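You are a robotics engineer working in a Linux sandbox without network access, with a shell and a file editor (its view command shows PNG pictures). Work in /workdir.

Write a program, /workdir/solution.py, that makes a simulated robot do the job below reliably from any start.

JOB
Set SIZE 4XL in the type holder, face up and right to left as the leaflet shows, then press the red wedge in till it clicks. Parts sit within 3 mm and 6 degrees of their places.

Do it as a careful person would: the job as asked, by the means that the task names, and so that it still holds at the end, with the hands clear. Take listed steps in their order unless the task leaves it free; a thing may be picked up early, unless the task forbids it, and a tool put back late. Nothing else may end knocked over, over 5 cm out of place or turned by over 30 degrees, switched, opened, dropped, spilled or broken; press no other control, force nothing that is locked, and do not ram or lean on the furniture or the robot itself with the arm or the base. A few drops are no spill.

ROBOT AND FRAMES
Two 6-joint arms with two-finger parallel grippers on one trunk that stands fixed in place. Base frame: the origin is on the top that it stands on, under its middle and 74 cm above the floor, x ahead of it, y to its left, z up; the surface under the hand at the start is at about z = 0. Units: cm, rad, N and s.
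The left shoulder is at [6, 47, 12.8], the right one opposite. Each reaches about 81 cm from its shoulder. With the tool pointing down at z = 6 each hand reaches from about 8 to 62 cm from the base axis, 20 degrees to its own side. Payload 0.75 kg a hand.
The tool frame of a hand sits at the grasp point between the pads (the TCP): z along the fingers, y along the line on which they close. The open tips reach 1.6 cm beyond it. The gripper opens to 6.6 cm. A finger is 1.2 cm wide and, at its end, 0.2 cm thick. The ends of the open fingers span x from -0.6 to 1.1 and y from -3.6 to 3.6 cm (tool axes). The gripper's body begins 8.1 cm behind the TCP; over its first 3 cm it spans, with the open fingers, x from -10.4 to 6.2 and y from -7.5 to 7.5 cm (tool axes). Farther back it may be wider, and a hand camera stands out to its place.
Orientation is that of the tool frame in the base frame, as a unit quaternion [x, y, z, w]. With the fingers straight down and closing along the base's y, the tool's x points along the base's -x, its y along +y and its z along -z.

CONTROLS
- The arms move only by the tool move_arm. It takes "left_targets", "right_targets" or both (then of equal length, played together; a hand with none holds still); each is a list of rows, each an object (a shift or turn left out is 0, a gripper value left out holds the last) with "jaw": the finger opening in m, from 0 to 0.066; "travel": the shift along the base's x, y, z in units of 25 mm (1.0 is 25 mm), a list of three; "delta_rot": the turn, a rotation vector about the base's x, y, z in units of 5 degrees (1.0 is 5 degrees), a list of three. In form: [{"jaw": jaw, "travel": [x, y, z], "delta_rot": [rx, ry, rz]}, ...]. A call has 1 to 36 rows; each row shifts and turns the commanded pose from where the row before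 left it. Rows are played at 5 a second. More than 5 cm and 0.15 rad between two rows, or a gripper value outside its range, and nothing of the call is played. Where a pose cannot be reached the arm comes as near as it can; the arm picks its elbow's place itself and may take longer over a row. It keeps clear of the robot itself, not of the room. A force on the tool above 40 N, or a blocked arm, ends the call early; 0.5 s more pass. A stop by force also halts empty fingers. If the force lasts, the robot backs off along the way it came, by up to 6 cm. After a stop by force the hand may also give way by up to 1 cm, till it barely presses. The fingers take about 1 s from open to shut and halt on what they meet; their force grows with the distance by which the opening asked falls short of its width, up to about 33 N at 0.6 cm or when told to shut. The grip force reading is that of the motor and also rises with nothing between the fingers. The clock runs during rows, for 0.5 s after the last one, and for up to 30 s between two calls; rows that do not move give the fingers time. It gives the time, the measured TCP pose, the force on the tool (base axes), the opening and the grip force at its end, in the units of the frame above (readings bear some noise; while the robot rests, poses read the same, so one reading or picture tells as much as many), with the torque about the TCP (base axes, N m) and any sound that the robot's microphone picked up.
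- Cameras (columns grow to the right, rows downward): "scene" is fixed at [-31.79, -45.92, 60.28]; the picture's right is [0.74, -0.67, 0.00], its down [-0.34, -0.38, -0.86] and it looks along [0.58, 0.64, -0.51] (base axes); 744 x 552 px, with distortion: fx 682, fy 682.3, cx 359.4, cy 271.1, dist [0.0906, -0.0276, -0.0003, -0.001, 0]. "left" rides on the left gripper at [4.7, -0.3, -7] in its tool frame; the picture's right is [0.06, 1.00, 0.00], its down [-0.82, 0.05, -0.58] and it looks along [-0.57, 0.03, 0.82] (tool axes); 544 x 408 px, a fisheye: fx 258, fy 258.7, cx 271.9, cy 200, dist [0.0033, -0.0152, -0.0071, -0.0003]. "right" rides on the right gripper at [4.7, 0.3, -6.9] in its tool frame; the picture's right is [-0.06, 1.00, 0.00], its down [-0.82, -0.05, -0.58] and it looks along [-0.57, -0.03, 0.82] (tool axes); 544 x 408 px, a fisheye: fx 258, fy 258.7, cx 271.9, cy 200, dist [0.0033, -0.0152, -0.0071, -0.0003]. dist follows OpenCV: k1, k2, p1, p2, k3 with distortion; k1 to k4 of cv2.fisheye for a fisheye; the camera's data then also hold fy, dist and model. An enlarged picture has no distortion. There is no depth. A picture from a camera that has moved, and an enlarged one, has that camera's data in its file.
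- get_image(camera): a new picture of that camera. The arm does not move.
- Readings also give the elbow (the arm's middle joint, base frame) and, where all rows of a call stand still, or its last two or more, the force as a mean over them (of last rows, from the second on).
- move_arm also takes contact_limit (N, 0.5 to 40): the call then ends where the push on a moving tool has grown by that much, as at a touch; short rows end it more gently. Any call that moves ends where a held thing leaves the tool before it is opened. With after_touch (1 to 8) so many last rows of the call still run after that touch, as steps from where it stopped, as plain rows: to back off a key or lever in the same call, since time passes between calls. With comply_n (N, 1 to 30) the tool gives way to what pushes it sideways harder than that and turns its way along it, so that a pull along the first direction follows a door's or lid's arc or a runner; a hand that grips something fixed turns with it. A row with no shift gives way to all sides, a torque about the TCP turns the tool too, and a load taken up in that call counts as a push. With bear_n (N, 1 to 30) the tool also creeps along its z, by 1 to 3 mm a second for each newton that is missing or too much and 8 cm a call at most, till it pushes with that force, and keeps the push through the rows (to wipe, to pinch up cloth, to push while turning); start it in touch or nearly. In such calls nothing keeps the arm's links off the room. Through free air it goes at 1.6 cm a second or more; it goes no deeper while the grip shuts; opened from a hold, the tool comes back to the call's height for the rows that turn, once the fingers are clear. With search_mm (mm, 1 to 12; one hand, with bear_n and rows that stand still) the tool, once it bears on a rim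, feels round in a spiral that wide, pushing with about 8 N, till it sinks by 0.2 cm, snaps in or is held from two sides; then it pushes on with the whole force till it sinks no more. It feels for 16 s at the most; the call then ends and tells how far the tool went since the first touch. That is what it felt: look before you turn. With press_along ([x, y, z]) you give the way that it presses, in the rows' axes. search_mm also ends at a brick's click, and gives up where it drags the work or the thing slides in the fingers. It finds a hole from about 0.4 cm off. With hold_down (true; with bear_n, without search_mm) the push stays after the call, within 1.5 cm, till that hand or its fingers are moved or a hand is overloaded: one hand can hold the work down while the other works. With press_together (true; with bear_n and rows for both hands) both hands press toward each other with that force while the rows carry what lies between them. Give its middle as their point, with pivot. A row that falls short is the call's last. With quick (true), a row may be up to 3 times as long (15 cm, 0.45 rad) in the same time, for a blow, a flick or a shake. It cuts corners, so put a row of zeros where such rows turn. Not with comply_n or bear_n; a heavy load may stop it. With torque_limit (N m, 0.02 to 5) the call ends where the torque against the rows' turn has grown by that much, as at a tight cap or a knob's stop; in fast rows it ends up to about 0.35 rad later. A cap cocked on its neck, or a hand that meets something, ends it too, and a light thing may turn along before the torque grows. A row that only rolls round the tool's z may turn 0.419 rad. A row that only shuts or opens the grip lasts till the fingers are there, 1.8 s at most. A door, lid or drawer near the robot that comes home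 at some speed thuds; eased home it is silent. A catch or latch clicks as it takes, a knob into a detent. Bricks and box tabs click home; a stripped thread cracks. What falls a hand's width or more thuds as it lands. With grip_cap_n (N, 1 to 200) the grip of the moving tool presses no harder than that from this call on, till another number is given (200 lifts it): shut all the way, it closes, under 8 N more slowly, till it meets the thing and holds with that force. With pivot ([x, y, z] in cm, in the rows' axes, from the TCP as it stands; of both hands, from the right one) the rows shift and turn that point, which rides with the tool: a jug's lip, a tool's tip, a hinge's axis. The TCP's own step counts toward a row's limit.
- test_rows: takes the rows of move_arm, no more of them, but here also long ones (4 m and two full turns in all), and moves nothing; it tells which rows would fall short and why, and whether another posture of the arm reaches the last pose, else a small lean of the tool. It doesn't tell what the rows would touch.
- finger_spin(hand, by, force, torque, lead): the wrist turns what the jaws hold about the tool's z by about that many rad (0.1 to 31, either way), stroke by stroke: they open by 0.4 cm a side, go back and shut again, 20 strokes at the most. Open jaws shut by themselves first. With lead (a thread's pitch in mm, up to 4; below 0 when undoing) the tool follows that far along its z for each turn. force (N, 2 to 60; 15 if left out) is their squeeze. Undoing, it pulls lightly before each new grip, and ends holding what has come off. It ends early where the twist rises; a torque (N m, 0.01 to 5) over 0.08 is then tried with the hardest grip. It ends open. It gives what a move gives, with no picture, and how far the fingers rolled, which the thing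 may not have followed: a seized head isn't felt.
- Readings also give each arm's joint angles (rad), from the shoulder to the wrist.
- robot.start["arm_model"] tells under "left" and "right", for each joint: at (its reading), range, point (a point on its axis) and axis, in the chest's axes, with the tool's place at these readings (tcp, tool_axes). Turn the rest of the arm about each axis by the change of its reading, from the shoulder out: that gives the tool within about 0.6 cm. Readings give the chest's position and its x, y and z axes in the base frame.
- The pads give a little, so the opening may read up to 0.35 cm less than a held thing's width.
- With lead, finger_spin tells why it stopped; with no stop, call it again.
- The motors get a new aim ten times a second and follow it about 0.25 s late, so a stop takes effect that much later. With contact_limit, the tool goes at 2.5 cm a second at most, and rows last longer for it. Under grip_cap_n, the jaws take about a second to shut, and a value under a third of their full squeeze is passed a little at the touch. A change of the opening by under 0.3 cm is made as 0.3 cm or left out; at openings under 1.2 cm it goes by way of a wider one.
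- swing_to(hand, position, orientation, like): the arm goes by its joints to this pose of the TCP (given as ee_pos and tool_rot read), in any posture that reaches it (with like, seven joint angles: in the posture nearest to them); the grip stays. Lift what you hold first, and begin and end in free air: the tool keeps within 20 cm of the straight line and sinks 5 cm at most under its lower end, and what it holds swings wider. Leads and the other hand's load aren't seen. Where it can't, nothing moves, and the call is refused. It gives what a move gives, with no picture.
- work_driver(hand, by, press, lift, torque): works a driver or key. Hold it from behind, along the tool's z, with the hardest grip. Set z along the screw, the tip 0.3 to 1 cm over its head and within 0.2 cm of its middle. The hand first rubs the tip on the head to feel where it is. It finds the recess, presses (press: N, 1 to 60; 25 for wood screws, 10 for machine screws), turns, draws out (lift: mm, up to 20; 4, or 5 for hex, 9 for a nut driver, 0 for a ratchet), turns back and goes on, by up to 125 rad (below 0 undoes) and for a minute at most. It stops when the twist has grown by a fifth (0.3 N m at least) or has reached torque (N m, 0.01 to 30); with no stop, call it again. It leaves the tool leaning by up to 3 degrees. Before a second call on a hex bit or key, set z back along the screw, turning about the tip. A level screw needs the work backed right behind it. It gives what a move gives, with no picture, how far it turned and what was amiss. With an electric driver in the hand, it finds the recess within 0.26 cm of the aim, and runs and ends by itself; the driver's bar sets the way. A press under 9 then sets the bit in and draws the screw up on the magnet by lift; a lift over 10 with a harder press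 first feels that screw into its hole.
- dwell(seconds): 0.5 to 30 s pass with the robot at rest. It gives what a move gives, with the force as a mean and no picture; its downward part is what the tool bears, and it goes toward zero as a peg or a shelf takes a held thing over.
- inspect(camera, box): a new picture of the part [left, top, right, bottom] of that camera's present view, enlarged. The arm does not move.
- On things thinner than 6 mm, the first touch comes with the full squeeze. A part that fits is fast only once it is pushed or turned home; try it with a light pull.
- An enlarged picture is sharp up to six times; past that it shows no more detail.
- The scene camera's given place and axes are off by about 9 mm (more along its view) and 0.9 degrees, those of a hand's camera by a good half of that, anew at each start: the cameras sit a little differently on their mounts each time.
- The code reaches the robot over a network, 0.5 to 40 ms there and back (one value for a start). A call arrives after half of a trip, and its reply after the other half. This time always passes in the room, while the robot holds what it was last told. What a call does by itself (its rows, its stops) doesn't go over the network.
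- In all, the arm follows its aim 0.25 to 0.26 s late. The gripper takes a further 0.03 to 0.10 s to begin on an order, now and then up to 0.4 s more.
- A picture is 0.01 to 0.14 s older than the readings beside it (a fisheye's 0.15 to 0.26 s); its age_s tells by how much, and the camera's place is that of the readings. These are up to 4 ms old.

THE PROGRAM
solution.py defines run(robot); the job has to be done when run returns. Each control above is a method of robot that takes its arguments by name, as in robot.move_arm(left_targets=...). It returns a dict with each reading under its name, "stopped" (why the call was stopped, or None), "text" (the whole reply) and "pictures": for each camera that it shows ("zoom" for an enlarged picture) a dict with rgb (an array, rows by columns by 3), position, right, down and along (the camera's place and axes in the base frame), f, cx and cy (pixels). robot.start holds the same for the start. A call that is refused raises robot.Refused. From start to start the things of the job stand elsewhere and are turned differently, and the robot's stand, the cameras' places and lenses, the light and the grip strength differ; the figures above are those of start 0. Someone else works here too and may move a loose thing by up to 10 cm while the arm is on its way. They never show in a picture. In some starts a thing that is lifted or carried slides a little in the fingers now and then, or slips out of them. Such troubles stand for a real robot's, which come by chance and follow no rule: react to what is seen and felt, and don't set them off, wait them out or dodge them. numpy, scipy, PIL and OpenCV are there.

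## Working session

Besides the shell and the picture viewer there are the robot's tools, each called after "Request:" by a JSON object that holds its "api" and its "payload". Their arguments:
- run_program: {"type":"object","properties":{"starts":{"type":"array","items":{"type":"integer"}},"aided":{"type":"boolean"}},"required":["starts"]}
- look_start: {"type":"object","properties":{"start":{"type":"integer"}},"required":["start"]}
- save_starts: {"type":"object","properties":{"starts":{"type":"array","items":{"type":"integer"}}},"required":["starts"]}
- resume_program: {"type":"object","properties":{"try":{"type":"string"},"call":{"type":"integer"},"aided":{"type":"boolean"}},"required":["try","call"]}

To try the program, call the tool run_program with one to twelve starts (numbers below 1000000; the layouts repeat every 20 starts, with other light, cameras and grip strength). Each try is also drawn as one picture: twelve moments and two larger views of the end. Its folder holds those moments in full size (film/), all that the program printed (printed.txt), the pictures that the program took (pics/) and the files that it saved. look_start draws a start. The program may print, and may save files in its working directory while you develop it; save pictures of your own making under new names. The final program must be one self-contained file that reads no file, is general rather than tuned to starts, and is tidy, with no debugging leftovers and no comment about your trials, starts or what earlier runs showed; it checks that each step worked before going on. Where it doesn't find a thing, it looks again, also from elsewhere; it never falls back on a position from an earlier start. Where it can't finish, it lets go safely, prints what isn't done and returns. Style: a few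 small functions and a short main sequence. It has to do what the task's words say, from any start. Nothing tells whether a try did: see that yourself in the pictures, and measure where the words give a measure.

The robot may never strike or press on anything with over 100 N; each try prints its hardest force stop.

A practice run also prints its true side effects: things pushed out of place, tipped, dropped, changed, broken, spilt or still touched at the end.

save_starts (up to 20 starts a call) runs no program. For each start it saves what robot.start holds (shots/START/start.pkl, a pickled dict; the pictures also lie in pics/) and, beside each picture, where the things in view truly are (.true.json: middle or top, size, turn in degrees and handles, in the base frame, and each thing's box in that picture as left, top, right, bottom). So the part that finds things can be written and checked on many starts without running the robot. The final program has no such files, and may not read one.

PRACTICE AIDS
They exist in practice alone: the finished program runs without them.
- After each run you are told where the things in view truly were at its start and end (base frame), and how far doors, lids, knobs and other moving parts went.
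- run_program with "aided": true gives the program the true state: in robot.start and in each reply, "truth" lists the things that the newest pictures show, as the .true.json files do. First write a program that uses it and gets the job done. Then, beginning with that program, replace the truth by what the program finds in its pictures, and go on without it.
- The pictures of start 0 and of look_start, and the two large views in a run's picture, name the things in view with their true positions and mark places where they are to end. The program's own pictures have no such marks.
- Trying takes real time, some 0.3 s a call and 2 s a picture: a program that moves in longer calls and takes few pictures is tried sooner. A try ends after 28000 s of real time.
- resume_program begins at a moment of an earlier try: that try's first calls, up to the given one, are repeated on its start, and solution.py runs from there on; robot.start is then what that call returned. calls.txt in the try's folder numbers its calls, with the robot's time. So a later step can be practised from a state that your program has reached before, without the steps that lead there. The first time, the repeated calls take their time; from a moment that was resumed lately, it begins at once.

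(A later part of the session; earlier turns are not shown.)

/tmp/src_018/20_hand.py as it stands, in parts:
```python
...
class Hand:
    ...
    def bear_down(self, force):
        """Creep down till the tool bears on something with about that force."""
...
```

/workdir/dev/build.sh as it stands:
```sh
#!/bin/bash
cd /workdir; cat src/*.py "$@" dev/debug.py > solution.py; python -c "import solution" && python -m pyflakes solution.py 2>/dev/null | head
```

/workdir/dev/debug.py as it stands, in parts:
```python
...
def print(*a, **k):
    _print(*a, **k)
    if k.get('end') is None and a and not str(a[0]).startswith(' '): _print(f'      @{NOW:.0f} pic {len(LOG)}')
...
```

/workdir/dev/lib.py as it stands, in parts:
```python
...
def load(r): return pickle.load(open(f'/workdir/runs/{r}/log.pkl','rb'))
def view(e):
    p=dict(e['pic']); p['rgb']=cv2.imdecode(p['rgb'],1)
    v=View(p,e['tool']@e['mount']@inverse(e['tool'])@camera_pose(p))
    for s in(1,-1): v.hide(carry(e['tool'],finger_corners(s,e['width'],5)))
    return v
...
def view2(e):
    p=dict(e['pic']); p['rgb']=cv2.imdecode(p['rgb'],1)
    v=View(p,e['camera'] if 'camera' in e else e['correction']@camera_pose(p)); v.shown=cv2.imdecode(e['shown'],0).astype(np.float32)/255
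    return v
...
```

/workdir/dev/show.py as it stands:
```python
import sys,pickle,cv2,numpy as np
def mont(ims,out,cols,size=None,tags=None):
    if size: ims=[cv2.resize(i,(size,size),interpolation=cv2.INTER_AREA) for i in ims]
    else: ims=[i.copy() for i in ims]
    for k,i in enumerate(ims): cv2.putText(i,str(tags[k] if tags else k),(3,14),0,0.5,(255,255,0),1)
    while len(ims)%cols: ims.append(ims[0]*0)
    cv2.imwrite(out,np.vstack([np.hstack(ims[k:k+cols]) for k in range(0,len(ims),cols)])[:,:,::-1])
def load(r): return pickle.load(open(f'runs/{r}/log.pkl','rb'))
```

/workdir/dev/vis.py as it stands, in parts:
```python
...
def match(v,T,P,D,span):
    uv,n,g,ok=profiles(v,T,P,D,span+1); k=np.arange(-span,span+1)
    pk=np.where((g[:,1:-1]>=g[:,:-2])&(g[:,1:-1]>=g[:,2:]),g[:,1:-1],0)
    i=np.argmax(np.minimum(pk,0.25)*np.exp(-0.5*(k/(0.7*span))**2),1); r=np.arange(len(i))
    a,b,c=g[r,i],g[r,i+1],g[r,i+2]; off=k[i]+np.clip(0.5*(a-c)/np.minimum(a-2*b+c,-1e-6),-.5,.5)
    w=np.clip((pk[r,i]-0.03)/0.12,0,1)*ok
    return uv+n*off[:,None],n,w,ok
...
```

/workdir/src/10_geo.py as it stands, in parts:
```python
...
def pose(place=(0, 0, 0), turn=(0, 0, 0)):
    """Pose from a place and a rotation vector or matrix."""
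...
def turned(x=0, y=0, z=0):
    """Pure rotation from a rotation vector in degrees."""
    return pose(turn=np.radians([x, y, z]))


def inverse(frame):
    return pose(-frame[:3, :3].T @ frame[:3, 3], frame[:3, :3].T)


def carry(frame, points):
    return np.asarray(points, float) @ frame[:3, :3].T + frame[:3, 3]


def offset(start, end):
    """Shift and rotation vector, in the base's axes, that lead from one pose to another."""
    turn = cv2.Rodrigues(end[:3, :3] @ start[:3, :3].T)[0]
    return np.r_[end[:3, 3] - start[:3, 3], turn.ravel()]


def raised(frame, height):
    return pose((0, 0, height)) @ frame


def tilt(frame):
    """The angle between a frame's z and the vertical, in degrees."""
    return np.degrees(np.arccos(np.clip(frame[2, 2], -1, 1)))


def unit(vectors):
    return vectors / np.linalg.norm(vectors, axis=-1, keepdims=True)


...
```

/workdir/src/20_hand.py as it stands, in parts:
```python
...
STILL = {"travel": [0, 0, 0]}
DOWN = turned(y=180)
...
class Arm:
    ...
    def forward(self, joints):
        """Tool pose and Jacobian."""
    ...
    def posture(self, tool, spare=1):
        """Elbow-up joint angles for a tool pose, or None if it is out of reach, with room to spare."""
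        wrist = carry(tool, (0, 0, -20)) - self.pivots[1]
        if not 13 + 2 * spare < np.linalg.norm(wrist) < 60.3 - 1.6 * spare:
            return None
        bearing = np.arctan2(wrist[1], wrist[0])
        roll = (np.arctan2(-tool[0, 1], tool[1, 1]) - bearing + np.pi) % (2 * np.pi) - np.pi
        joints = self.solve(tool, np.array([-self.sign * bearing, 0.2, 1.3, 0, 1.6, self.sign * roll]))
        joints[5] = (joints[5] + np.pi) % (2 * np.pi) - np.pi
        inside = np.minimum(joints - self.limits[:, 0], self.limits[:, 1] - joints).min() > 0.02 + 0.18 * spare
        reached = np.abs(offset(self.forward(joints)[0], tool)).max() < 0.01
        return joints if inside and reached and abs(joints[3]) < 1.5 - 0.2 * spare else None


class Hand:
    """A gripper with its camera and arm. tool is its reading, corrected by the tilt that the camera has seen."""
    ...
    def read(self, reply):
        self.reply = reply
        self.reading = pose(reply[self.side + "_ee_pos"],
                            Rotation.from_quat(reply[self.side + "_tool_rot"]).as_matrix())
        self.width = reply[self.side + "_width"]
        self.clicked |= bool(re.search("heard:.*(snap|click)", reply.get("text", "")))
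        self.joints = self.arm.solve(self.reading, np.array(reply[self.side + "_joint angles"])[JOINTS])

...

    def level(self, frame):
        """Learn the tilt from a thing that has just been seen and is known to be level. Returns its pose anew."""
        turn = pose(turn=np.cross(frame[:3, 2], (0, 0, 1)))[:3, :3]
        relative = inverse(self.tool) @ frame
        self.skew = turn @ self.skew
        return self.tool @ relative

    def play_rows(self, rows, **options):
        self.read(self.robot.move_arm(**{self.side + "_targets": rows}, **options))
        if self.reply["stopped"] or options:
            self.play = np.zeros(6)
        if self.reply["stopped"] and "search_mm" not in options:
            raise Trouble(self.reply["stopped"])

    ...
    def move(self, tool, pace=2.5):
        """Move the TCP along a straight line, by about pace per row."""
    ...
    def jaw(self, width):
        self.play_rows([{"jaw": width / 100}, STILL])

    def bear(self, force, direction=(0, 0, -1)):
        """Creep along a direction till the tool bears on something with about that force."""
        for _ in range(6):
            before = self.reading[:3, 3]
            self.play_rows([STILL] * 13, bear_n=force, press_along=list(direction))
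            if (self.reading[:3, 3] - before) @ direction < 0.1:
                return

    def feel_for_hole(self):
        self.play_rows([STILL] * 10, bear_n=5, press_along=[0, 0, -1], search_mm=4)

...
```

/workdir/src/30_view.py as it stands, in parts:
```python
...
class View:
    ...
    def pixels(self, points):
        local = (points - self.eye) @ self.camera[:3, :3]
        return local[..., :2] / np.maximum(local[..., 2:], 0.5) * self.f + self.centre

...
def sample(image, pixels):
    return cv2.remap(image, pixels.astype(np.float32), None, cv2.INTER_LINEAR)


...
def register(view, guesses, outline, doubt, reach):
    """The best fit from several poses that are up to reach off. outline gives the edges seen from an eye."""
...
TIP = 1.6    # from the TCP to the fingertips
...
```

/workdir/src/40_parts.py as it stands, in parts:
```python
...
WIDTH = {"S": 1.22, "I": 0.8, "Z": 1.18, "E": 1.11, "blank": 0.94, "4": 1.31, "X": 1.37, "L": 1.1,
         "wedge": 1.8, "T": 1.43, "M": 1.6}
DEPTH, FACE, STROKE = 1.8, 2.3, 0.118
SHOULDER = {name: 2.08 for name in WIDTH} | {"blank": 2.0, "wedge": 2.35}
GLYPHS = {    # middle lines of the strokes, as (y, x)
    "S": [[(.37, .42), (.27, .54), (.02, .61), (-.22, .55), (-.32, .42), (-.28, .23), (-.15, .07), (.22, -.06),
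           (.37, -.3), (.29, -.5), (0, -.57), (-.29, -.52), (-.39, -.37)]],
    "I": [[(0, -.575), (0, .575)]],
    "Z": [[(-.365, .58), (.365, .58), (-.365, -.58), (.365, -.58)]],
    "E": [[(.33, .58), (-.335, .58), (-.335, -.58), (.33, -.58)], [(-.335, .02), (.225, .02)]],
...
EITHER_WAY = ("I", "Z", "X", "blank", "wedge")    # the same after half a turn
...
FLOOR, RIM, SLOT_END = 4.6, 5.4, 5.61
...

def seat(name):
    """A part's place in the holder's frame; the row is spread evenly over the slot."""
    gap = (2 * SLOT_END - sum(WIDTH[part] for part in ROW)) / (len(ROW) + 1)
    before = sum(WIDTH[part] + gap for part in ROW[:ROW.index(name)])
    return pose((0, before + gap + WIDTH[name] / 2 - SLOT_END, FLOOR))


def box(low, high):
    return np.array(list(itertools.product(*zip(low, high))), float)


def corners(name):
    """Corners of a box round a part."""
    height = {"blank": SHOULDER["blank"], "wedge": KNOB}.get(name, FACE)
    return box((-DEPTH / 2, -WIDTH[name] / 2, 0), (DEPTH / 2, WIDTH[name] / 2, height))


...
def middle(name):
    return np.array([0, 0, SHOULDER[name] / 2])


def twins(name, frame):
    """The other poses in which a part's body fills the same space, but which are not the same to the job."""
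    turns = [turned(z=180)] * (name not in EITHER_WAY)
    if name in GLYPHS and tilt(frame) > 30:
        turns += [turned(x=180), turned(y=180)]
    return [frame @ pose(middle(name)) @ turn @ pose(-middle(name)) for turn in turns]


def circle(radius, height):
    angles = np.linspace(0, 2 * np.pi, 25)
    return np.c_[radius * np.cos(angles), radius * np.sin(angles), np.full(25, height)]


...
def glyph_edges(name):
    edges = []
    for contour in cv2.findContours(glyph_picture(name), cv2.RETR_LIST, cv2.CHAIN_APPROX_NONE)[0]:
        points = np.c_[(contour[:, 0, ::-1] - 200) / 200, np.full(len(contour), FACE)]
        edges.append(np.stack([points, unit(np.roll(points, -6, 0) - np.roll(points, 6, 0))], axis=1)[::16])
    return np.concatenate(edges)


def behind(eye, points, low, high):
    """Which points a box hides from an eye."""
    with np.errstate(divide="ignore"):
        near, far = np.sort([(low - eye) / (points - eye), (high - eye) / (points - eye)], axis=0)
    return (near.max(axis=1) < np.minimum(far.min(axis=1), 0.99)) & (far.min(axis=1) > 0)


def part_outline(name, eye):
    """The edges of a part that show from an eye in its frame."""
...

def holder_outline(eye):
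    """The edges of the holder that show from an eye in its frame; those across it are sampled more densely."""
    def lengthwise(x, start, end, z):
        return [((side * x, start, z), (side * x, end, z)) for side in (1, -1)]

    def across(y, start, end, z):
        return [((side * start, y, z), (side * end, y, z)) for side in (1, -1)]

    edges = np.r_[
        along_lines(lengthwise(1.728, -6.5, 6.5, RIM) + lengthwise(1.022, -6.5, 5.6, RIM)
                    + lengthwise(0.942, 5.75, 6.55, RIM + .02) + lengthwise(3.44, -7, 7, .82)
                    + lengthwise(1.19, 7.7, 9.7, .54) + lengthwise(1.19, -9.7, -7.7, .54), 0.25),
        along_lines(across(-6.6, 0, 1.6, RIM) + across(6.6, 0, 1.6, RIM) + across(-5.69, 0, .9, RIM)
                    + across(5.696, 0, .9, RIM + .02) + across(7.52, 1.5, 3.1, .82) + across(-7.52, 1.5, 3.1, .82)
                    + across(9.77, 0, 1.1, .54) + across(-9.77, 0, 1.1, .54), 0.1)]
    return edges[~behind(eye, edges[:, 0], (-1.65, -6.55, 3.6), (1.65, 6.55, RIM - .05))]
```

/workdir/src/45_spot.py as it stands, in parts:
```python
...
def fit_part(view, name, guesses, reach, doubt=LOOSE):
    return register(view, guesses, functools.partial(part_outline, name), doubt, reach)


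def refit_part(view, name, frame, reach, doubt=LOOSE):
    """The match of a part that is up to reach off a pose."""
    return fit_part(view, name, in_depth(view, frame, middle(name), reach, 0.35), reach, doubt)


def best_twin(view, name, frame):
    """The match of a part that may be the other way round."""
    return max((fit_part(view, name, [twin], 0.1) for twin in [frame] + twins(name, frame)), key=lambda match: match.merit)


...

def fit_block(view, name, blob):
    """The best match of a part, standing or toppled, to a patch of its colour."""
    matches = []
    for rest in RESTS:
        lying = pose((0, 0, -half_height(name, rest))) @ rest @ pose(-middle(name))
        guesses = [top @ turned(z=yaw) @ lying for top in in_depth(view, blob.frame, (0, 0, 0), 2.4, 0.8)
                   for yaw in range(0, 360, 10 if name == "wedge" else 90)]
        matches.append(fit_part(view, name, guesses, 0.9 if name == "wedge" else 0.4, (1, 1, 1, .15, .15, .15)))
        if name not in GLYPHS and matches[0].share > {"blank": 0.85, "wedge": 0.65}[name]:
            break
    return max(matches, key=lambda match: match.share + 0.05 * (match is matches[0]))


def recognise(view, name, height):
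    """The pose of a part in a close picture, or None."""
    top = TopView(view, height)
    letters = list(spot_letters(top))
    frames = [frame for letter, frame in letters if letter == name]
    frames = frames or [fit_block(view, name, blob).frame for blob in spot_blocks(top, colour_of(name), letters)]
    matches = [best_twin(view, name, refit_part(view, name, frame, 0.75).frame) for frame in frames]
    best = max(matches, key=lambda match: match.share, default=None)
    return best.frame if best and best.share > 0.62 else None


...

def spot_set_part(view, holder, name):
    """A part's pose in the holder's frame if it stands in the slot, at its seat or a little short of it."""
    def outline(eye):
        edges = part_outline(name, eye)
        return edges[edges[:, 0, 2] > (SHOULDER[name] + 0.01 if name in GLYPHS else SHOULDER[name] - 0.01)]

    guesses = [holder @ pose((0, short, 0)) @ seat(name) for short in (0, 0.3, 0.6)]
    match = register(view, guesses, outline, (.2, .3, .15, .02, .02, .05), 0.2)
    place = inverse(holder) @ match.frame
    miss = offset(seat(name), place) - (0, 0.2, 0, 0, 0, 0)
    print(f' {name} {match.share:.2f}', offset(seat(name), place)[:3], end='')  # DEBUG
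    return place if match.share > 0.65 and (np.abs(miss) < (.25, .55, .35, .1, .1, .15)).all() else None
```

View /workdir/dev/a.png

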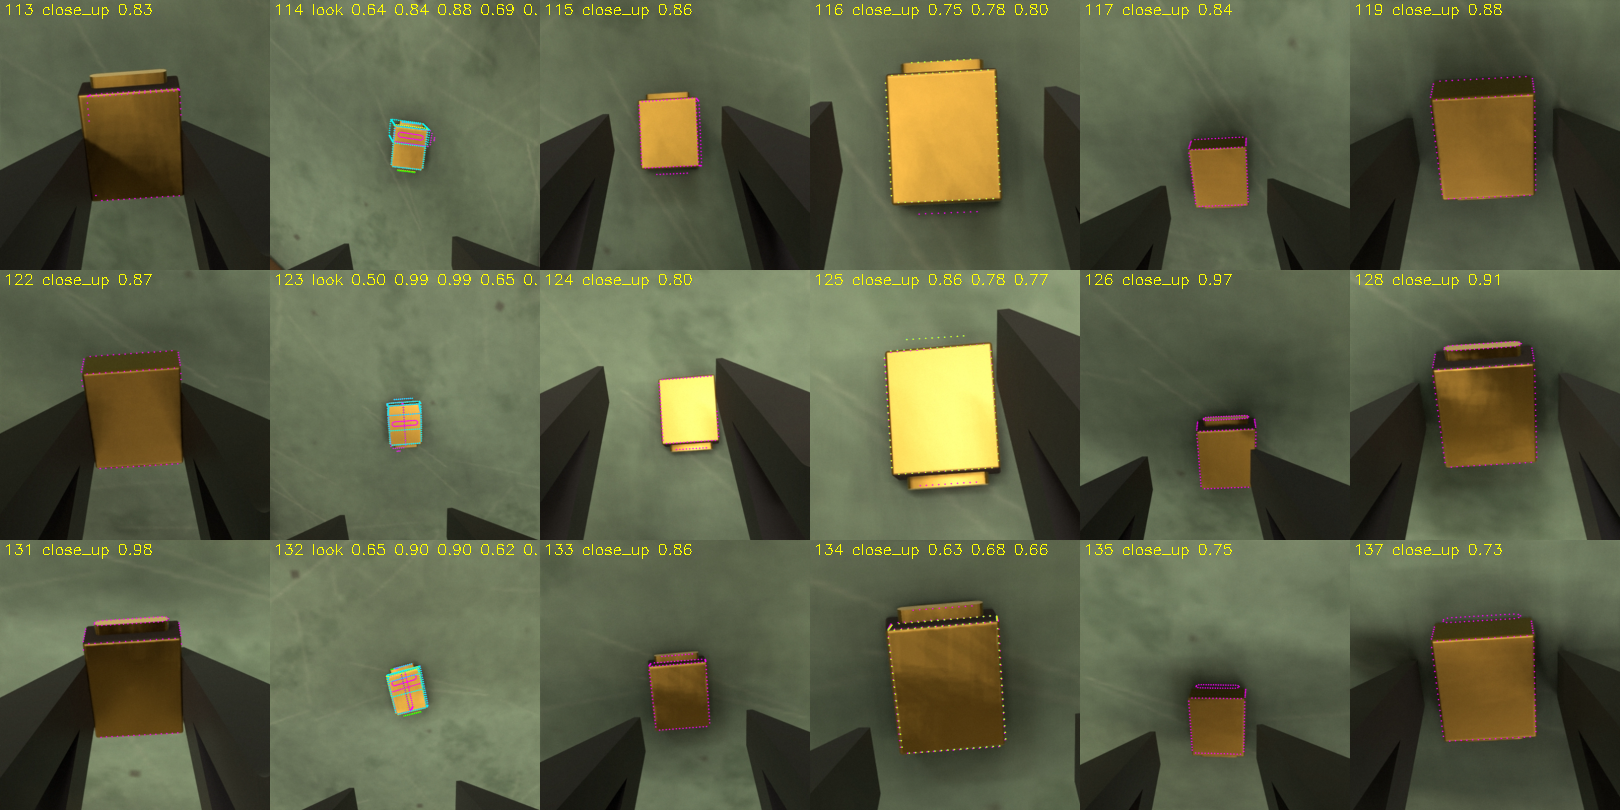

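```bash
cd /workdir && export OMP_NUM_THREADS=1; cat > /tmp/a.py <<'E'
exec(open('/workdir/dev/lib.py').read())
S=pickle.load(open('/workdir/shots/5/start.pkl','rb'))
class R: start=S
h=Hand(R,'left'); print(h.arm.limits.T)
L=load('020_start5')
for i in list(range(140,149))+list(range(162,169)):
    e=L[i]; f=e['fits'][-1]['frame']; q=h.arm.posture(e['reading'],0)
    print(i,e['tool'][:3,3],'z',e['tool'][:3,2],'part',carry(f,(0,0,1)),'up',f[2,:3],'tip in part',carry(inverse(f)@e['tool'],(0,0,TIP)),'q',q)
E
python /tmp/a.py
cat > dev/exp9.py <<'E'

def run(robot):
    L, R = Hand(robot, 'left'), Hand(robot, 'right')
    L.move(pose((22, 33, 14)) @ DOWN)
    import re
    for yaw in (0, 100, -80):
      for p in [(18.6, 37), (16, 37), (12, 36), (20, 40), (22, 42), (10, 32), (6, 30), (2, 28), (14, 33)]:
        t = pose((*p, 2.9)) @ turned(z=yaw) @ DOWN
        q = L.arm.posture(t, 0)
        a = offset(L.reading, raised(t, 11))
        rows = [{"travel": list(a[:3] / 2.5), "delta_rot": list(np.degrees(a[3:]) / 5)}] + [{"travel": [0, 0, -.4]}] * 11
        r = robot.test_rows(left_targets=rows)
        print(' ', yaw, p, q, L.arm.posture(t) is not None, [l for l in r['text'].split('\n') if not re.match('(left_|right_|chest|clock)', l)][0][:150])
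E
dev/build.sh dev/exp9.py
```

```text
[[-3.05 -1.82  0.03 -3.05 -1.83 -3.05]
 [ 3.05  1.22  3.11  3.05  2.2   3.05]]
140 [34.   32.23  4.72] z [-0.01  0.07 -1.  ] part [34.04 33.19  0.28] up [ 0.    1.   -0.01] tip in part [0.07 2.84 0.12] q [ 0.54  0.08  2.11 -0.11  1.    2.19]
141 [34.   32.23  4.72] z [-0.01  0.07 -1.  ] part [34.05 33.12  0.4 ] up [ 0.    1.   -0.02] tip in part [0.07 2.71 0.16] q [ 0.54  0.08  2.11 -0.11  1.    2.19]
142 [34.03 33.21  5.29] z [-0.01 -0.01 -1.  ] part [33.85 32.21  0.12] up [0.01 1.   0.02] tip in part [-0.11  3.55  2.03] q [ 0.48  0.03  2.15 -0.04  0.97 -1.09]
143 [33.69 33.09  4.61] z [-0.02 -0.64 -0.77] part [32.89 32.03 -0.44] up [-0.01  1.   -0.06] tip in part [-0.81  3.81  0.82] q [0.07 0.05 2.34 0.85 0.92 1.05]
144 [32.82 32.16  4.59] z [ 0.   -0.06 -1.  ] part [33.86 32.18  0.18] up [0.04 1.   0.03] tip in part [1.13 2.78 0.95] q [ 0.5   0.01  2.21  0.    0.9  -1.1 ]
145 [33.68 33.16  4.57] z [-0.04 -0.62 -0.78] part [32.88 32.1  -0.38] up [-0.    1.   -0.05] tip in part [-0.74  3.7   0.88] q [0.07 0.06 2.32 0.82 0.94 1.08]
146 [32.69 32.23  4.62] z [ 0.   -0.06 -1.  ] part [33.85 32.18  0.18] up [0.05 1.   0.02] tip in part [1.29 2.79 1.01] q [ 0.5   0.01  2.21  0.    0.9  -1.09]
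147 [33.77 33.05  4.66] z [-0.06 -0.63 -0.78] part [32.86 32.11 -0.39] up [-0.02  1.   -0.05] tip in part [-0.91  3.78  0.76] q [0.07 0.07 2.31 0.82 0.96 1.1 ]
148 [32.57 32.46  4.46] z [ 0.02 -0.05 -1.  ] part [33.9  32.16  0.19] up [0.03 1.   0.02] tip in part [1.38 2.62 1.27] q [ 0.51  0.    2.23 -0.02  0.88 -1.07]
162 [33.99 32.98  3.4 ] z [-0.    0.01 -1.  ] part [33.93 32.97  0.39] up [0.02 1.   0.01] tip in part [0.08 1.41 0.98] q [ 0.5   0.08  2.17 -0.07  0.91  2.11]
163 [33.89 31.82  4.94] z [ 0.03  0.76 -0.65] part [34.8  32.59  1.42] up [ 0.02  1.   -0.  ] tip in part [-0.81  2.49  0.56] q [ 0.85  0.46  1.83 -0.58  1.59  2.63]
164 [34.69 32.75  6.12] z [ 0.02 -0.   -1.  ] part [33.97 32.98  0.57] up [-0.01  1.    0.03] tip in part [0.71 3.95 1.35] q [ 0.49  0.03  2.12 -0.06  0.98  2.09]
165 [34.14 32.17  5.13] z [ 0.01  0.75 -0.66] part [34.78 32.73  1.35] up [ 0.02  1.   -0.03] tip in part [-0.57  2.71  0.27] q [ 0.83  0.45  1.83 -0.56  1.59  2.6 ]
166 [34.58 32.66  6.19] z [ 0.02  0.03 -1.  ] part [34.04 32.99  0.57] up [-0.    1.    0.02] tip in part [0.56 4.01 1.38] q [ 0.51  0.04  2.11 -0.09  1.    2.13]
167 [34.1  32.02  5.19] z [ 0.    0.75 -0.66] part [34.75 32.61  1.42] up [ 0.02  1.   -0.  ] tip in part [-0.59  2.72  0.38] q [ 0.83  0.45  1.82 -0.56  1.6   2.61]
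168 [34.58 32.69  6.19] z [ 0.01  0.   -1.  ] part [33.98 33.    0.54] up [-0.01  1.    0.03] tip in part [0.59 4.04 1.42] q [ 0.5   0.03  2.12 -0.06  0.99  2.11]
```

Request:
{"api": "run_program", "payload": {"starts": [8]}}

```text
start 8: the program ran to its end; ended at 3 s after 28 calls; force stops 0; side effects: none; picture: runs/021_start8/film.png
truly, at the start (base frame, cm): letter s type middle [32.8, -23.5, 1.2], turned -141.0 degrees; letter i type middle [32.8, 19.4, 0.9], turned -98.0 degrees; letter z type middle [28.8, -3.8, 1.2], turned -74.0 degrees; letter e type middle [33.3, 37.2, 1.2], turned -116.0 degrees; blank type middle [32.8, 31.8, 1.0], turned 141.0 degrees; figure four type middle [35.4, -17.6, 2.4], turned 91.0 degrees; letter x type middle [20.2, 28.6, 1.2], turned 9.0 degrees; letter l type middle [21.1, -12.3, 1.2], turned 142.0 degrees; locking wedge middle [27.0, 19.6, 2.0], turned -34.0 degrees; letter t type middle [36.7, -8.3, 2.4], turned -98.0 degrees; type stick middle [36.1, -12.4, 0.9], turned -98.0 degrees; type stick middle [28.0, -12.5, 0.9], turned -90.0 degrees; sample label middle [44.0, 9.0, 0.1], turned -87.0 degrees; type stick middle [37.5, 30.5, 0.9], turned -90.0 degrees; type leaflet middle [60.9, 10.8, 13.3], turned -94.0 degrees; letter m type middle [19.6, 20.7, 2.4], turned -112.0 degrees
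truly, at the end (base frame, cm): letter s type middle [32.8, -23.5, 1.2], turned -141.0 degrees; letter i type middle [32.8, 19.4, 0.9], turned -98.0 degrees; letter z type middle [28.8, -3.8, 1.2], turned -74.0 degrees; letter e type middle [33.3, 37.2, 1.2], turned -116.0 degrees; blank type middle [32.8, 31.8, 1.0], turned 141.0 degrees; figure four type middle [35.4, -17.6, 2.4], turned 91.0 degrees; letter x type middle [20.2, 28.6, 1.2], turned 9.0 degrees; letter l type middle [21.1, -12.3, 1.2], turned 142.0 degrees; locking wedge middle [27.0, 19.6, 2.0], turned -34.0 degrees; letter m type middle [19.6, 20.7, 2.4], turned -112.0 degrees; type stick middle [19.6, 20.7, 0.9], turned -112.0 degrees; letter t type middle [36.7, -8.3, 2.4], turned -98.0 degrees; type stick middle [37.5, 30.5, 0.9], turned -90.0 degrees; type stick middle [36.1, -12.4, 0.9], turned -98.0 degrees; type stick middle [28.0, -12.5, 0.9], turned -90.0 degrees; sample label middle [44.0, 9.0, 0.1], turned -87.0 degrees
    0.91  2.82] True left hand would fall short: row 9, 10, 11, 12 (row 9: the arm would meet the robot's body; short by 1.1 cm and 0.0 rad; no clear posture reaches the l
  100 (20, 40) [ 0.46 -0.43  2.71  0.    0.85  2.21] True left hand would fall short: row 8, 9, 10, 11, 12 (row 8: the arm would meet the robot's body; short by 0.8 cm and 0.0 rad; no clear posture reaches th
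  100 (22, 42) [ 0.3  -0.38  2.68  0.    0.84  2.05] True left hand would fall short: row 10, 11, 12 (row 10: the arm would meet the robot's body; short by 1.1 cm and 0.0 rad; no clear posture reaches the las
  100 (10, 32) None False every row is in reach
  100 (6, 30) [ 1.57 -0.37  2.67 -0.    0.84 -2.97] False left hand would fall short: row 1, 2, 3, 4, 5, 6, 7, 8, 9, 10, 11, 12 (row 1: joint 6 at its end (1 is at the shoulder); short by 1.7 cm and 0.175 rad
  100 (2, 28) [ 1.78 -0.28  2.6  -0.    0.82 -2.76] True left hand would fall short: row 1, 2, 3, 4, 5, 6, 7, 8, 9, 10, 11, 12 (row 1: joint 6 at its end (1 is at the shoulder); short by 3.6 cm and 0.297 rad
  100 (14, 33) [ 1.05 -0.41  2.7   0.    0.85  2.8 ] True every row is in reach
  -80 (18.6, 37) [ 0.67 -0.41  2.7  -0.    0.85 -0.72] True left hand would fall short: row 11, 12 (row 11: the arm would meet the robot's body; short by 0.7 cm and 0.0 rad; no clear posture reaches the last po
  -80 (16, 37) [ 0.79 -0.49  2.76 -0.    0.88 -0.61] True left hand would fall short: row 8, 9, 10, 11, 12 (row 8: the arm would meet the robot's body; short by 0.8 cm and 0.0 rad; no clear posture reaches th
  -80 (12, 36) [ 1.07 -0.57  2.8  -0.    0.91 -0.32] True left hand would fall short: row 8, 9, 10, 11, 12 (row 8: the arm would meet the robot's body; short by 0.6 cm and 0.0 rad; no clear posture reaches th
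  -80 (20, 40) [ 0.46 -0.43  2.71 -0.    0.85 -0.93] True left hand would fall short: row 8, 9, 10, 11, 12 (row 8: the arm would meet the robot's body; short by 1.3 cm and 0.0 rad; no clear posture reaches th
  -80 (22, 42) [ 0.3  -0.38  2.68 -0.    0.84 -1.09] True left hand would fall short: row 10, 11, 12 (row 10: the arm would meet the robot's body; short by 1.1 cm and 0.0 rad; no clear posture reaches the las
  -80 (10, 32) [ 1.31 -0.43  2.72 -0.    0.86 -0.09] True every row is in reach
  -80 (6, 30) [ 1.57 -0.37  2.67  0.    0.84  0.17] True every row is in reach
  -80 (2, 28) [ 1.78 -0.28  2.6   0.    0.82  0.38] True every row is in reach
  -80 (14, 33) [ 1.05 -0.41  2.7  -0.    0.85 -0.34] True every row is in reach
```

```bash
cd /workdir && cut -c1-150 runs/021_start8/printed.txt | head -12; cat > dev/exp9.py <<'E'

def run(robot):
    L, R = Hand(robot, 'left'), Hand(robot, 'right')
    L.move(pose((22, 33, 14)) @ DOWN); L.jaw(2.7)
    import re
    def ok(t):
        q = L.arm.posture(raised(t, 11), 0)
        if q is None or L.arm.posture(t, 0) is None: return '.'
        frames = [L.reading] + [L.arm.forward(L.joints + s * (q - L.joints))[0] for s in (.25, .5, .75, 1)] + [raised(t, h) for h in (7, 3, 0)]
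        rows = [{"travel": list(a[:3] / 2.5), "delta_rot": list(np.degrees(a[3:]) / 5)} for a in (offset(x, y) for x, y in zip(frames, frames[1:]))]
        r = robot.test_rows(left_targets=rows)
        if first: print({k: v for k, v in r.items() if not re.match('(left|right|chest|clock)', k)}); first.pop()
        return 'o' if 'every row' in r['text'] else 'X'
    first = [1]
    for p in [(18.6, 37), (16, 37), (12, 36), (22, 42), (14, 33), (6, 32), (24, 47)]:
        for lean in (0, 20):
            b = np.degrees(np.arctan2(p[1] - 47, p[0] - 6))
            print(' ', p, round(np.hypot(p[0] - 6, p[1] - 47), 1), lean, ''.join(ok(pose((*p, 2.9)) @ turned(z=b) @ turned(y=-lean) @ turned(z=yaw) @ DOWN) for yaw in range(-180, 180, 30)))
E
dev/build.sh dev/exp9.py
```

```text
  0 (18.6, 37) [ 0.67 -0.41  2.7   0.    0.85  0.67] True left hand would fall short: row 11, 12 (row 11: the arm would meet the robot's body; short b
  0 (16, 37) [ 0.79 -0.49  2.76  0.    0.88  0.78] True left hand would fall short: row 6, 7, 8, 9, 10, 11, 12 (row 6: the arm would meet the robot's 
  0 (12, 36) [ 1.07 -0.57  2.8   0.    0.91  1.07] True left hand would fall short: row 6, 7, 8, 9, 10, 11, 12 (row 6: the arm would meet the robot's 
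  0 (20, 40) [ 0.46 -0.43  2.71  0.    0.86  0.46] True every row is in reach
  0 (22, 42) [ 0.3  -0.38  2.68  0.    0.84  0.3 ] True every row is in reach
  0 (10, 32) [ 1.31 -0.43  2.72  0.    0.86  1.31] True left hand would fall short: row 10, 11, 12 (row 10: the arm would meet the robot's body; short
  0 (6, 30) [ 1.57 -0.37  2.67  0.    0.84  1.57] True left hand would fall short: row 12 (row 12: the arm would meet the robot's body; short by 1.3 c
  0 (2, 28) [ 1.78 -0.28  2.6   0.    0.82  1.78] True every row is in reach
  0 (14, 33) [ 1.05 -0.41  2.7   0.    0.85  1.05] True left hand would fall short: row 9, 10, 11, 12 (row 9: the arm would meet the robot's body; sho
  100 (18.6, 37) [ 0.67 -0.41  2.7   0.    0.85  2.42] True left hand would fall short: row 11, 12 (row 11: the arm would meet the robot's body; short
  100 (16, 37) [ 0.79 -0.49  2.76  0.    0.88  2.53] True left hand would fall short: row 9, 10, 11, 12 (row 9: the arm would meet the robot's body; s
  100 (12, 36) [ 1.07 -0.57  2.8   0.    0.91  2.82] True left hand would fall short: row 9, 10, 11, 12 (row 9: the arm would meet the robot's body; s
```

Request:
{"api": "run_program", "payload": {"starts": [8]}}

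```text
start 8: the program ran to its end; ended at 5 s after 101 calls; force stops 0; side effects: none; picture: runs/022_start8/film.png
truly, at the start (base frame, cm): letter s type middle [32.8, -23.5, 1.2], turned -141.0 degrees; letter i type middle [32.8, 19.4, 0.9], turned -98.0 degrees; letter z type middle [28.8, -3.8, 1.2], turned -74.0 degrees; letter e type middle [33.3, 37.2, 1.2], turned -116.0 degrees; blank type middle [32.8, 31.8, 1.0], turned 141.0 degrees; figure four type middle [35.4, -17.6, 2.4], turned 91.0 degrees; letter x type middle [20.2, 28.6, 1.2], turned 9.0 degrees; letter l type middle [21.1, -12.3, 1.2], turned 142.0 degrees; locking wedge middle [27.0, 19.6, 2.0], turned -34.0 degrees; letter t type middle [36.7, -8.3, 2.4], turned -98.0 degrees; type stick middle [36.1, -12.4, 0.9], turned -98.0 degrees; type stick middle [28.0, -12.5, 0.9], turned -90.0 degrees; sample label middle [44.0, 9.0, 0.1], turned -87.0 degrees; type stick middle [37.5, 30.5, 0.9], turned -90.0 degrees; type leaflet middle [60.9, 10.8, 13.3], turned -94.0 degrees; letter m type middle [19.6, 20.7, 2.4], turned -112.0 degrees
truly, at the end (base frame, cm): letter s type middle [32.8, -23.5, 1.2], turned -141.0 degrees; letter i type middle [32.8, 19.4, 0.9], turned -98.0 degrees; letter z type middle [28.8, -3.8, 1.2], turned -74.0 degrees; letter e type middle [33.3, 37.2, 1.2], turned -116.0 degrees; blank type middle [32.8, 31.8, 1.0], turned 141.0 degrees; figure four type middle [35.4, -17.6, 2.4], turned 91.0 degrees; letter x type middle [20.2, 28.6, 1.2], turned 9.0 degrees; letter l type middle [21.1, -12.3, 1.2], turned 142.0 degrees; locking wedge middle [27.0, 19.6, 2.0], turned -34.0 degrees; letter m type middle [19.6, 20.7, 2.4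], turned -112.0 degrees; type stick middle [19.6, 20.7, 0.9], turned -112.0 degrees; letter t type middle [36.7, -8.3, 2.4], turned -98.0 degrees; type stick middle [37.5, 30.5, 0.9], turned -90.0 degrees; type stick middle [36.1, -12.4, 0.9], turned -98.0 degrees; type stick middle [28.0, -12.5, 0.9], turned -90.0 degrees; sample label middle [44.0, 9.0, 0.1], turned -87.0 degrees
{'stopped': None, 'text': 'every row is in reach', 'every row is in reach': '', 'pictures': {}}
      @4 pic 0
  (18.6, 37) 16.1 0 .oXoXoooXoXo
  (18.6, 37) 16.1 20 ............
  (16, 37) 14.1 0 .XXXXXXXXXXX
  (16, 37) 14.1 20 ............
  (12, 36) 12.5 0 .XXXXXXXXXXX
  (12, 36) 12.5 20 ............
  (22, 42) 16.8 0 .ooooooooooo
  (22, 42) 16.8 20 .XXXXXXXXXXX
  (14, 33) 16.1 0 .ooooooooooo
  (14, 33) 16.1 20 ............
  (6, 32) 15.0 0 .oXoXXooXXXX
  (6, 32) 15.0 20 ............
  (24, 47) 18.0 0 .ooooooooooo
  (24, 47) 18.0 20 .XXXXXXoXXXX
```

```bash
cd /workdir && cp -r src /tmp/src_020 && python - <<'E'
p='src/20_hand.py'; s=open(p).read()
s=s.replace("if not 13 + 2 * spare < np.linalg.norm(wrist)","if not 17 + 3 * spare < np.linalg.norm(wrist)")
a=s.index('    def level(self'); b=s.index('    def play_rows')
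s=s[:a]+'''    def level(self, frame):
        """Learn the tilt from a thing that has just been seen resting flat on some side. Returns its pose anew."""
        relative = inverse(self.tool) @ frame
        self.skew = levelled(frame)[:3, :3] @ frame[:3, :3].T @ self.skew
        return self.tool @ relative

'''+s[b:]
a=s.index('    def bear(self'); b=s.index('    def feel_for_hole')
s=s[:a]+'''    def bear_down(self, force):
        """Creep down till the tool bears on something with about that force."""
        for _ in range(4):
            height = self.reading[2, 3]
            self.play_rows([STILL] * 13, bear_n=force, press_along=[0, 0, -1])
            if height - self.reading[2, 3] < 0.25:
                return

'''+s[b:]
open(p,'w').write(s)

p='src/10_geo.py'; s=open(p).read()
s=s.replace('''def unit(vectors):''','''def levelled(frame):
    """A pose with its most upright axis made vertical, unless that leans too far for a thing that rests flat."""
    steepest = np.argmax(np.abs(frame[2, :3]))
    turn = np.cross(frame[:3, steepest], (0, 0, np.sign(frame[2, steepest])))
    return frame if np.linalg.norm(turn) > 0.17 else pose(frame[:3, 3], pose(turn=turn)[:3, :3] @ frame[:3, :3])


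def unit(vectors):''')
open(p,'w').write(s)

p='src/40_parts.py'; s=open(p).read()
a=s.index('def seat(name)'); b=s.index('def box(')
s=s[:a]+'''def seat(name):
    """A part's place in the holder's frame."""
    before = sum(WIDTH[part] + 0.02 for part in ROW[:ROW.index(name)]) + (0.15 if name == "wedge" else 0.02)
    return pose((0, before + WIDTH[name] / 2 - SLOT_END, FLOOR))


'''+s[b:]
a=s.index('def twins('); b=s.index('def circle(')
s=s[:a]+'''def swivelled(name, frame, **turn):
    """A part's pose after a turn about its middle."""
    return frame @ pose(middle(name)) @ turned(**turn) @ pose(-middle(name))


'''+s[b:]
s=s.replace('''def holder_outline(eye):
    """The edges of the holder that show from an eye in its frame; those across it are sampled more densely."""''','''def holder_outline(eye, row=()):
    """The edges of the holder and of the letters in it that show from an eye in its frame."""''')
s=s.replace('''    return edges[~behind(eye, edges[:, 0], (-1.65, -6.55, 3.6), (1.65, 6.55, RIM - .05))]
''','''    edges = edges[~behind(eye, edges[:, 0], (-1.65, -6.55, 3.6), (1.65, 6.55, RIM - .05))]
    for name, place in zip(ROW, row):
        body = carry(place, corners(name) * (1.08, 1.08, 0.93))
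        edges = edges[~behind(eye, edges[:, 0], body.min(axis=0), body.max(axis=0))]
    letters = [glyph_edges(name)[::2] @ place[:3, :3].T + (place[:3, 3], (0, 0, 0))
               for name, place in zip(ROW, row) if name in GLYPHS]
    return np.concatenate([edges] + letters)
''')
open(p,'w').write(s)

p='src/45_spot.py'; s=open(p).read()
a=s.index('def best_twin'); b=s.index('def fit_block')
s=s[:a]+'''def widths(view, plane):
    """How wide a red or brass part is at each 0.01 cm of its height, drawn on the y-z plane of a pose."""
    z, y = np.mgrid[-100:330, -125:125] / 100
    warmth = sample(view.logs[..., 0] - view.logs[..., 2], view.pixels(carry(plane, np.dstack([0 * y, y, z]))))
    return (warmth > 0.55 * np.median(warmth[180:260, 95:155]) + 0.45 * np.percentile(warmth, 20)).sum(axis=1) / 100


def orient(view, name, part):
    """A part's pose, the right way round among those in which its body fills the same space."""
    x, y, _ = carry(inverse(part), view.eye)
    facing = swivelled(name, part, z=90 * round(np.degrees(np.arctan2(y, x)) / 90))
    if name == "wedge" and tilt(part) < 30:    # it tapers toward the foot on two of its sides
        profile = widths(view, facing @ pose((DEPTH / 2, 0, 0)))
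        foot = min(np.argmax(profile > 1), 300)
        return facing if profile[foot + 80] - profile[foot + 15] > 0.13 else facing @ turned(z=90)
    if name in GLYPHS and 30 < tilt(part) < 150:    # the raised letter is narrower than the foot
        profile = widths(view, facing)
        ends = np.flatnonzero(profile > 0.15)
        upended = len(ends) > 100 and profile[ends[5:17]].mean() < profile[ends[-17:-5]].mean()
        return swivelled(name, part, x=180) if upended else part
    turns = [0] + [180] * (name not in EITHER_WAY) + [90] * (name == "wedge")
    matches = [fit_part(view, name, [swivelled(name, part, z=turn)], 0.1) for turn in turns]
    return max(matches, key=lambda match: match.merit).frame


'''+s[b:]
s=s.replace("matches = [best_twin(view, name, refit_part(view, name, frame, 0.75).frame) for frame in frames]","matches = [refit_part(view, name, frame, 0.75) for frame in frames]")
a=s.index('def spot_set_part')
s=s[:a]+'''def spot_set_part(view, holder, name):
    """A part's pose in the holder's frame if it stands in the slot, at its seat or a little short of it."""
    def outline(eye):
        edges = part_outline(name, eye)
        return edges[edges[:, 0, 2] > SHOULDER[name] + (0.01 if name in GLYPHS else -0.01)]

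    guesses = [holder @ pose((x, y, 0)) @ seat(name) for x in (-0.1, 0, 0.1) for y in np.arange(-0.3, 0.7, 0.1)]
    match = register(view, guesses, outline, (.2, .3, .15, .02, .02, .05), 0)
    place = inverse(holder) @ match.frame
    miss = offset(seat(name), place) - (0, 0.2, 0, 0, 0, 0)
    print(f' {name} {match.share:.2f}', offset(seat(name), place)[:3], end='')  # DEBUG
    clear = match.share > (0.8 if name in GLYPHS else 0.6)
    return place if clear and (np.abs(miss) < (.25, .6, .35, .1, .1, .15)).all() else None
'''
open(p,'w').write(s)
E
export OMP_NUM_THREADS=1; cat > /tmp/a.py <<'E'
exec(open('/workdir/dev/lib.py').read())
# glyph-end test on lying letters
for run,name,idx in (('020_start0','I',[114,116,123,125,132,134,141,143,149,151]),('020_start0','S',range(60,80)),('020_start5','E',range(60,100))):
    L=load(run)
    for i in idx:
        e=L[i]
        if not e['fits']: continue
        f=e['fits'][-3 if len(e['fits'])>2 else -1]['frame']
        if not 60<tilt(f)<120 or len(e['fits'])<3: continue
        v=view2(e); x,y,_=carry(inverse(f),v.eye); facing=swivelled(name,f,z=90*round(np.degrees(np.arctan2(y,x))/90))
        p=widths(v,facing); ends=np.flatnonzero(p>.15)
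        g=orient(v,name,f); u=v.pixels(carry(g,[(0,0,0),(0,0,2)])); d=u[1]-u[0]
        print(run,name,i,e['tag'],carry(inverse(facing),v.eye).round(1),p[ends[5:17]].mean().round(2),p[ends[-17:-5]].mean().round(2),len(ends),'glyph', 'up' if d[1]<0 else 'down', d.round())
E
python /tmp/a.py
```

```text
020_start0 I 114 look [21.4  1.2 -0.3] 1.4 1.85 245 glyph up [  8. -76.]
020_start0 I 116 close_up [14.2 -1.5  1.6] 1.37 1.88 237 glyph up [ -11. -240.]
020_start0 I 123 look [20.6  1.6 -3.6] 1.84 1.42 239 glyph down [ 3. 75.]
020_start0 I 125 close_up [14.6 -1.1  2.3] 1.87 1.42 246 glyph down [ 15. 231.]
020_start0 I 132 look [20.9 -2.7 -1. ] 1.39 1.83 243 glyph up [-16. -75.]
020_start0 I 134 close_up [14.   0.4  3.9] 1.86 1.4 239 glyph up [ -19. -234.]
020_start0 I 141 look [20.8  2.  -3.5] 1.85 1.43 239 glyph down [-8. 75.]
020_start0 I 143 close_up [12.7 -0.2  6.9] 1.84 1.36 237 glyph up [ -17. -223.]
020_start0 I 149 look [20.7 -0.7 -0.7] 1.36 1.81 240 glyph up [ -5. -78.]
020_start0 I 151 close_up [12.4  0.3  6.9] 1.85 1.37 240 glyph up [ -17. -224.]
020_start0 S 62 close_up [11.6 -0.6 -2.4] 1.88 1.74 226 glyph down [ -2. 241.]
020_start0 S 68 look [20.1 -1.1  0.4] 1.91 1.44 241 glyph down [-2. 73.]
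020_start0 S 69 look [20.5 12.5 -1.6] 0.45 0.5 250 glyph down [61. 28.]
020_start0 S 71 close_up [13.5  0.8  6.7] 1.88 0.46 268 glyph up [ -24. -214.]
020_start0 S 78 look [21.3  1.4  1.2] 1.22 1.91 240 glyph down [18. 74.]
020_start5 E 63 look [21.  -0.9  0.5] 1.42 1.9 252 glyph up [-66. -31.]
020_start5 E 65 close_up [12.4  0.6  6.3] 1.87 1.4 241 glyph up [  26. -232.]
020_start5 E 72 look [20.7  0.9  1.5] 1.4 1.91 244 glyph down [-3. 75.]
020_start5 E 74 close_up [12.5  0.4 -4.4] 1.41 1.89 243 glyph up [  21. -230.]
020_start5 E 82 look [19.7  4.5  3.1] 1.41 1.9 247 glyph down [60. 39.]
020_start5 E 84 close_up [13.7  1.   2.7] 1.88 1.41 248 glyph down [-26. 244.]
020_start5 E 86 look [19.9  3.3  0.4] 1.9 1.38 242 glyph down [-38.  63.]
020_start5 E 88 close_up [14.4 -1.1  2.5] 1.5 1.93 278 glyph down [-13. 235.]
```

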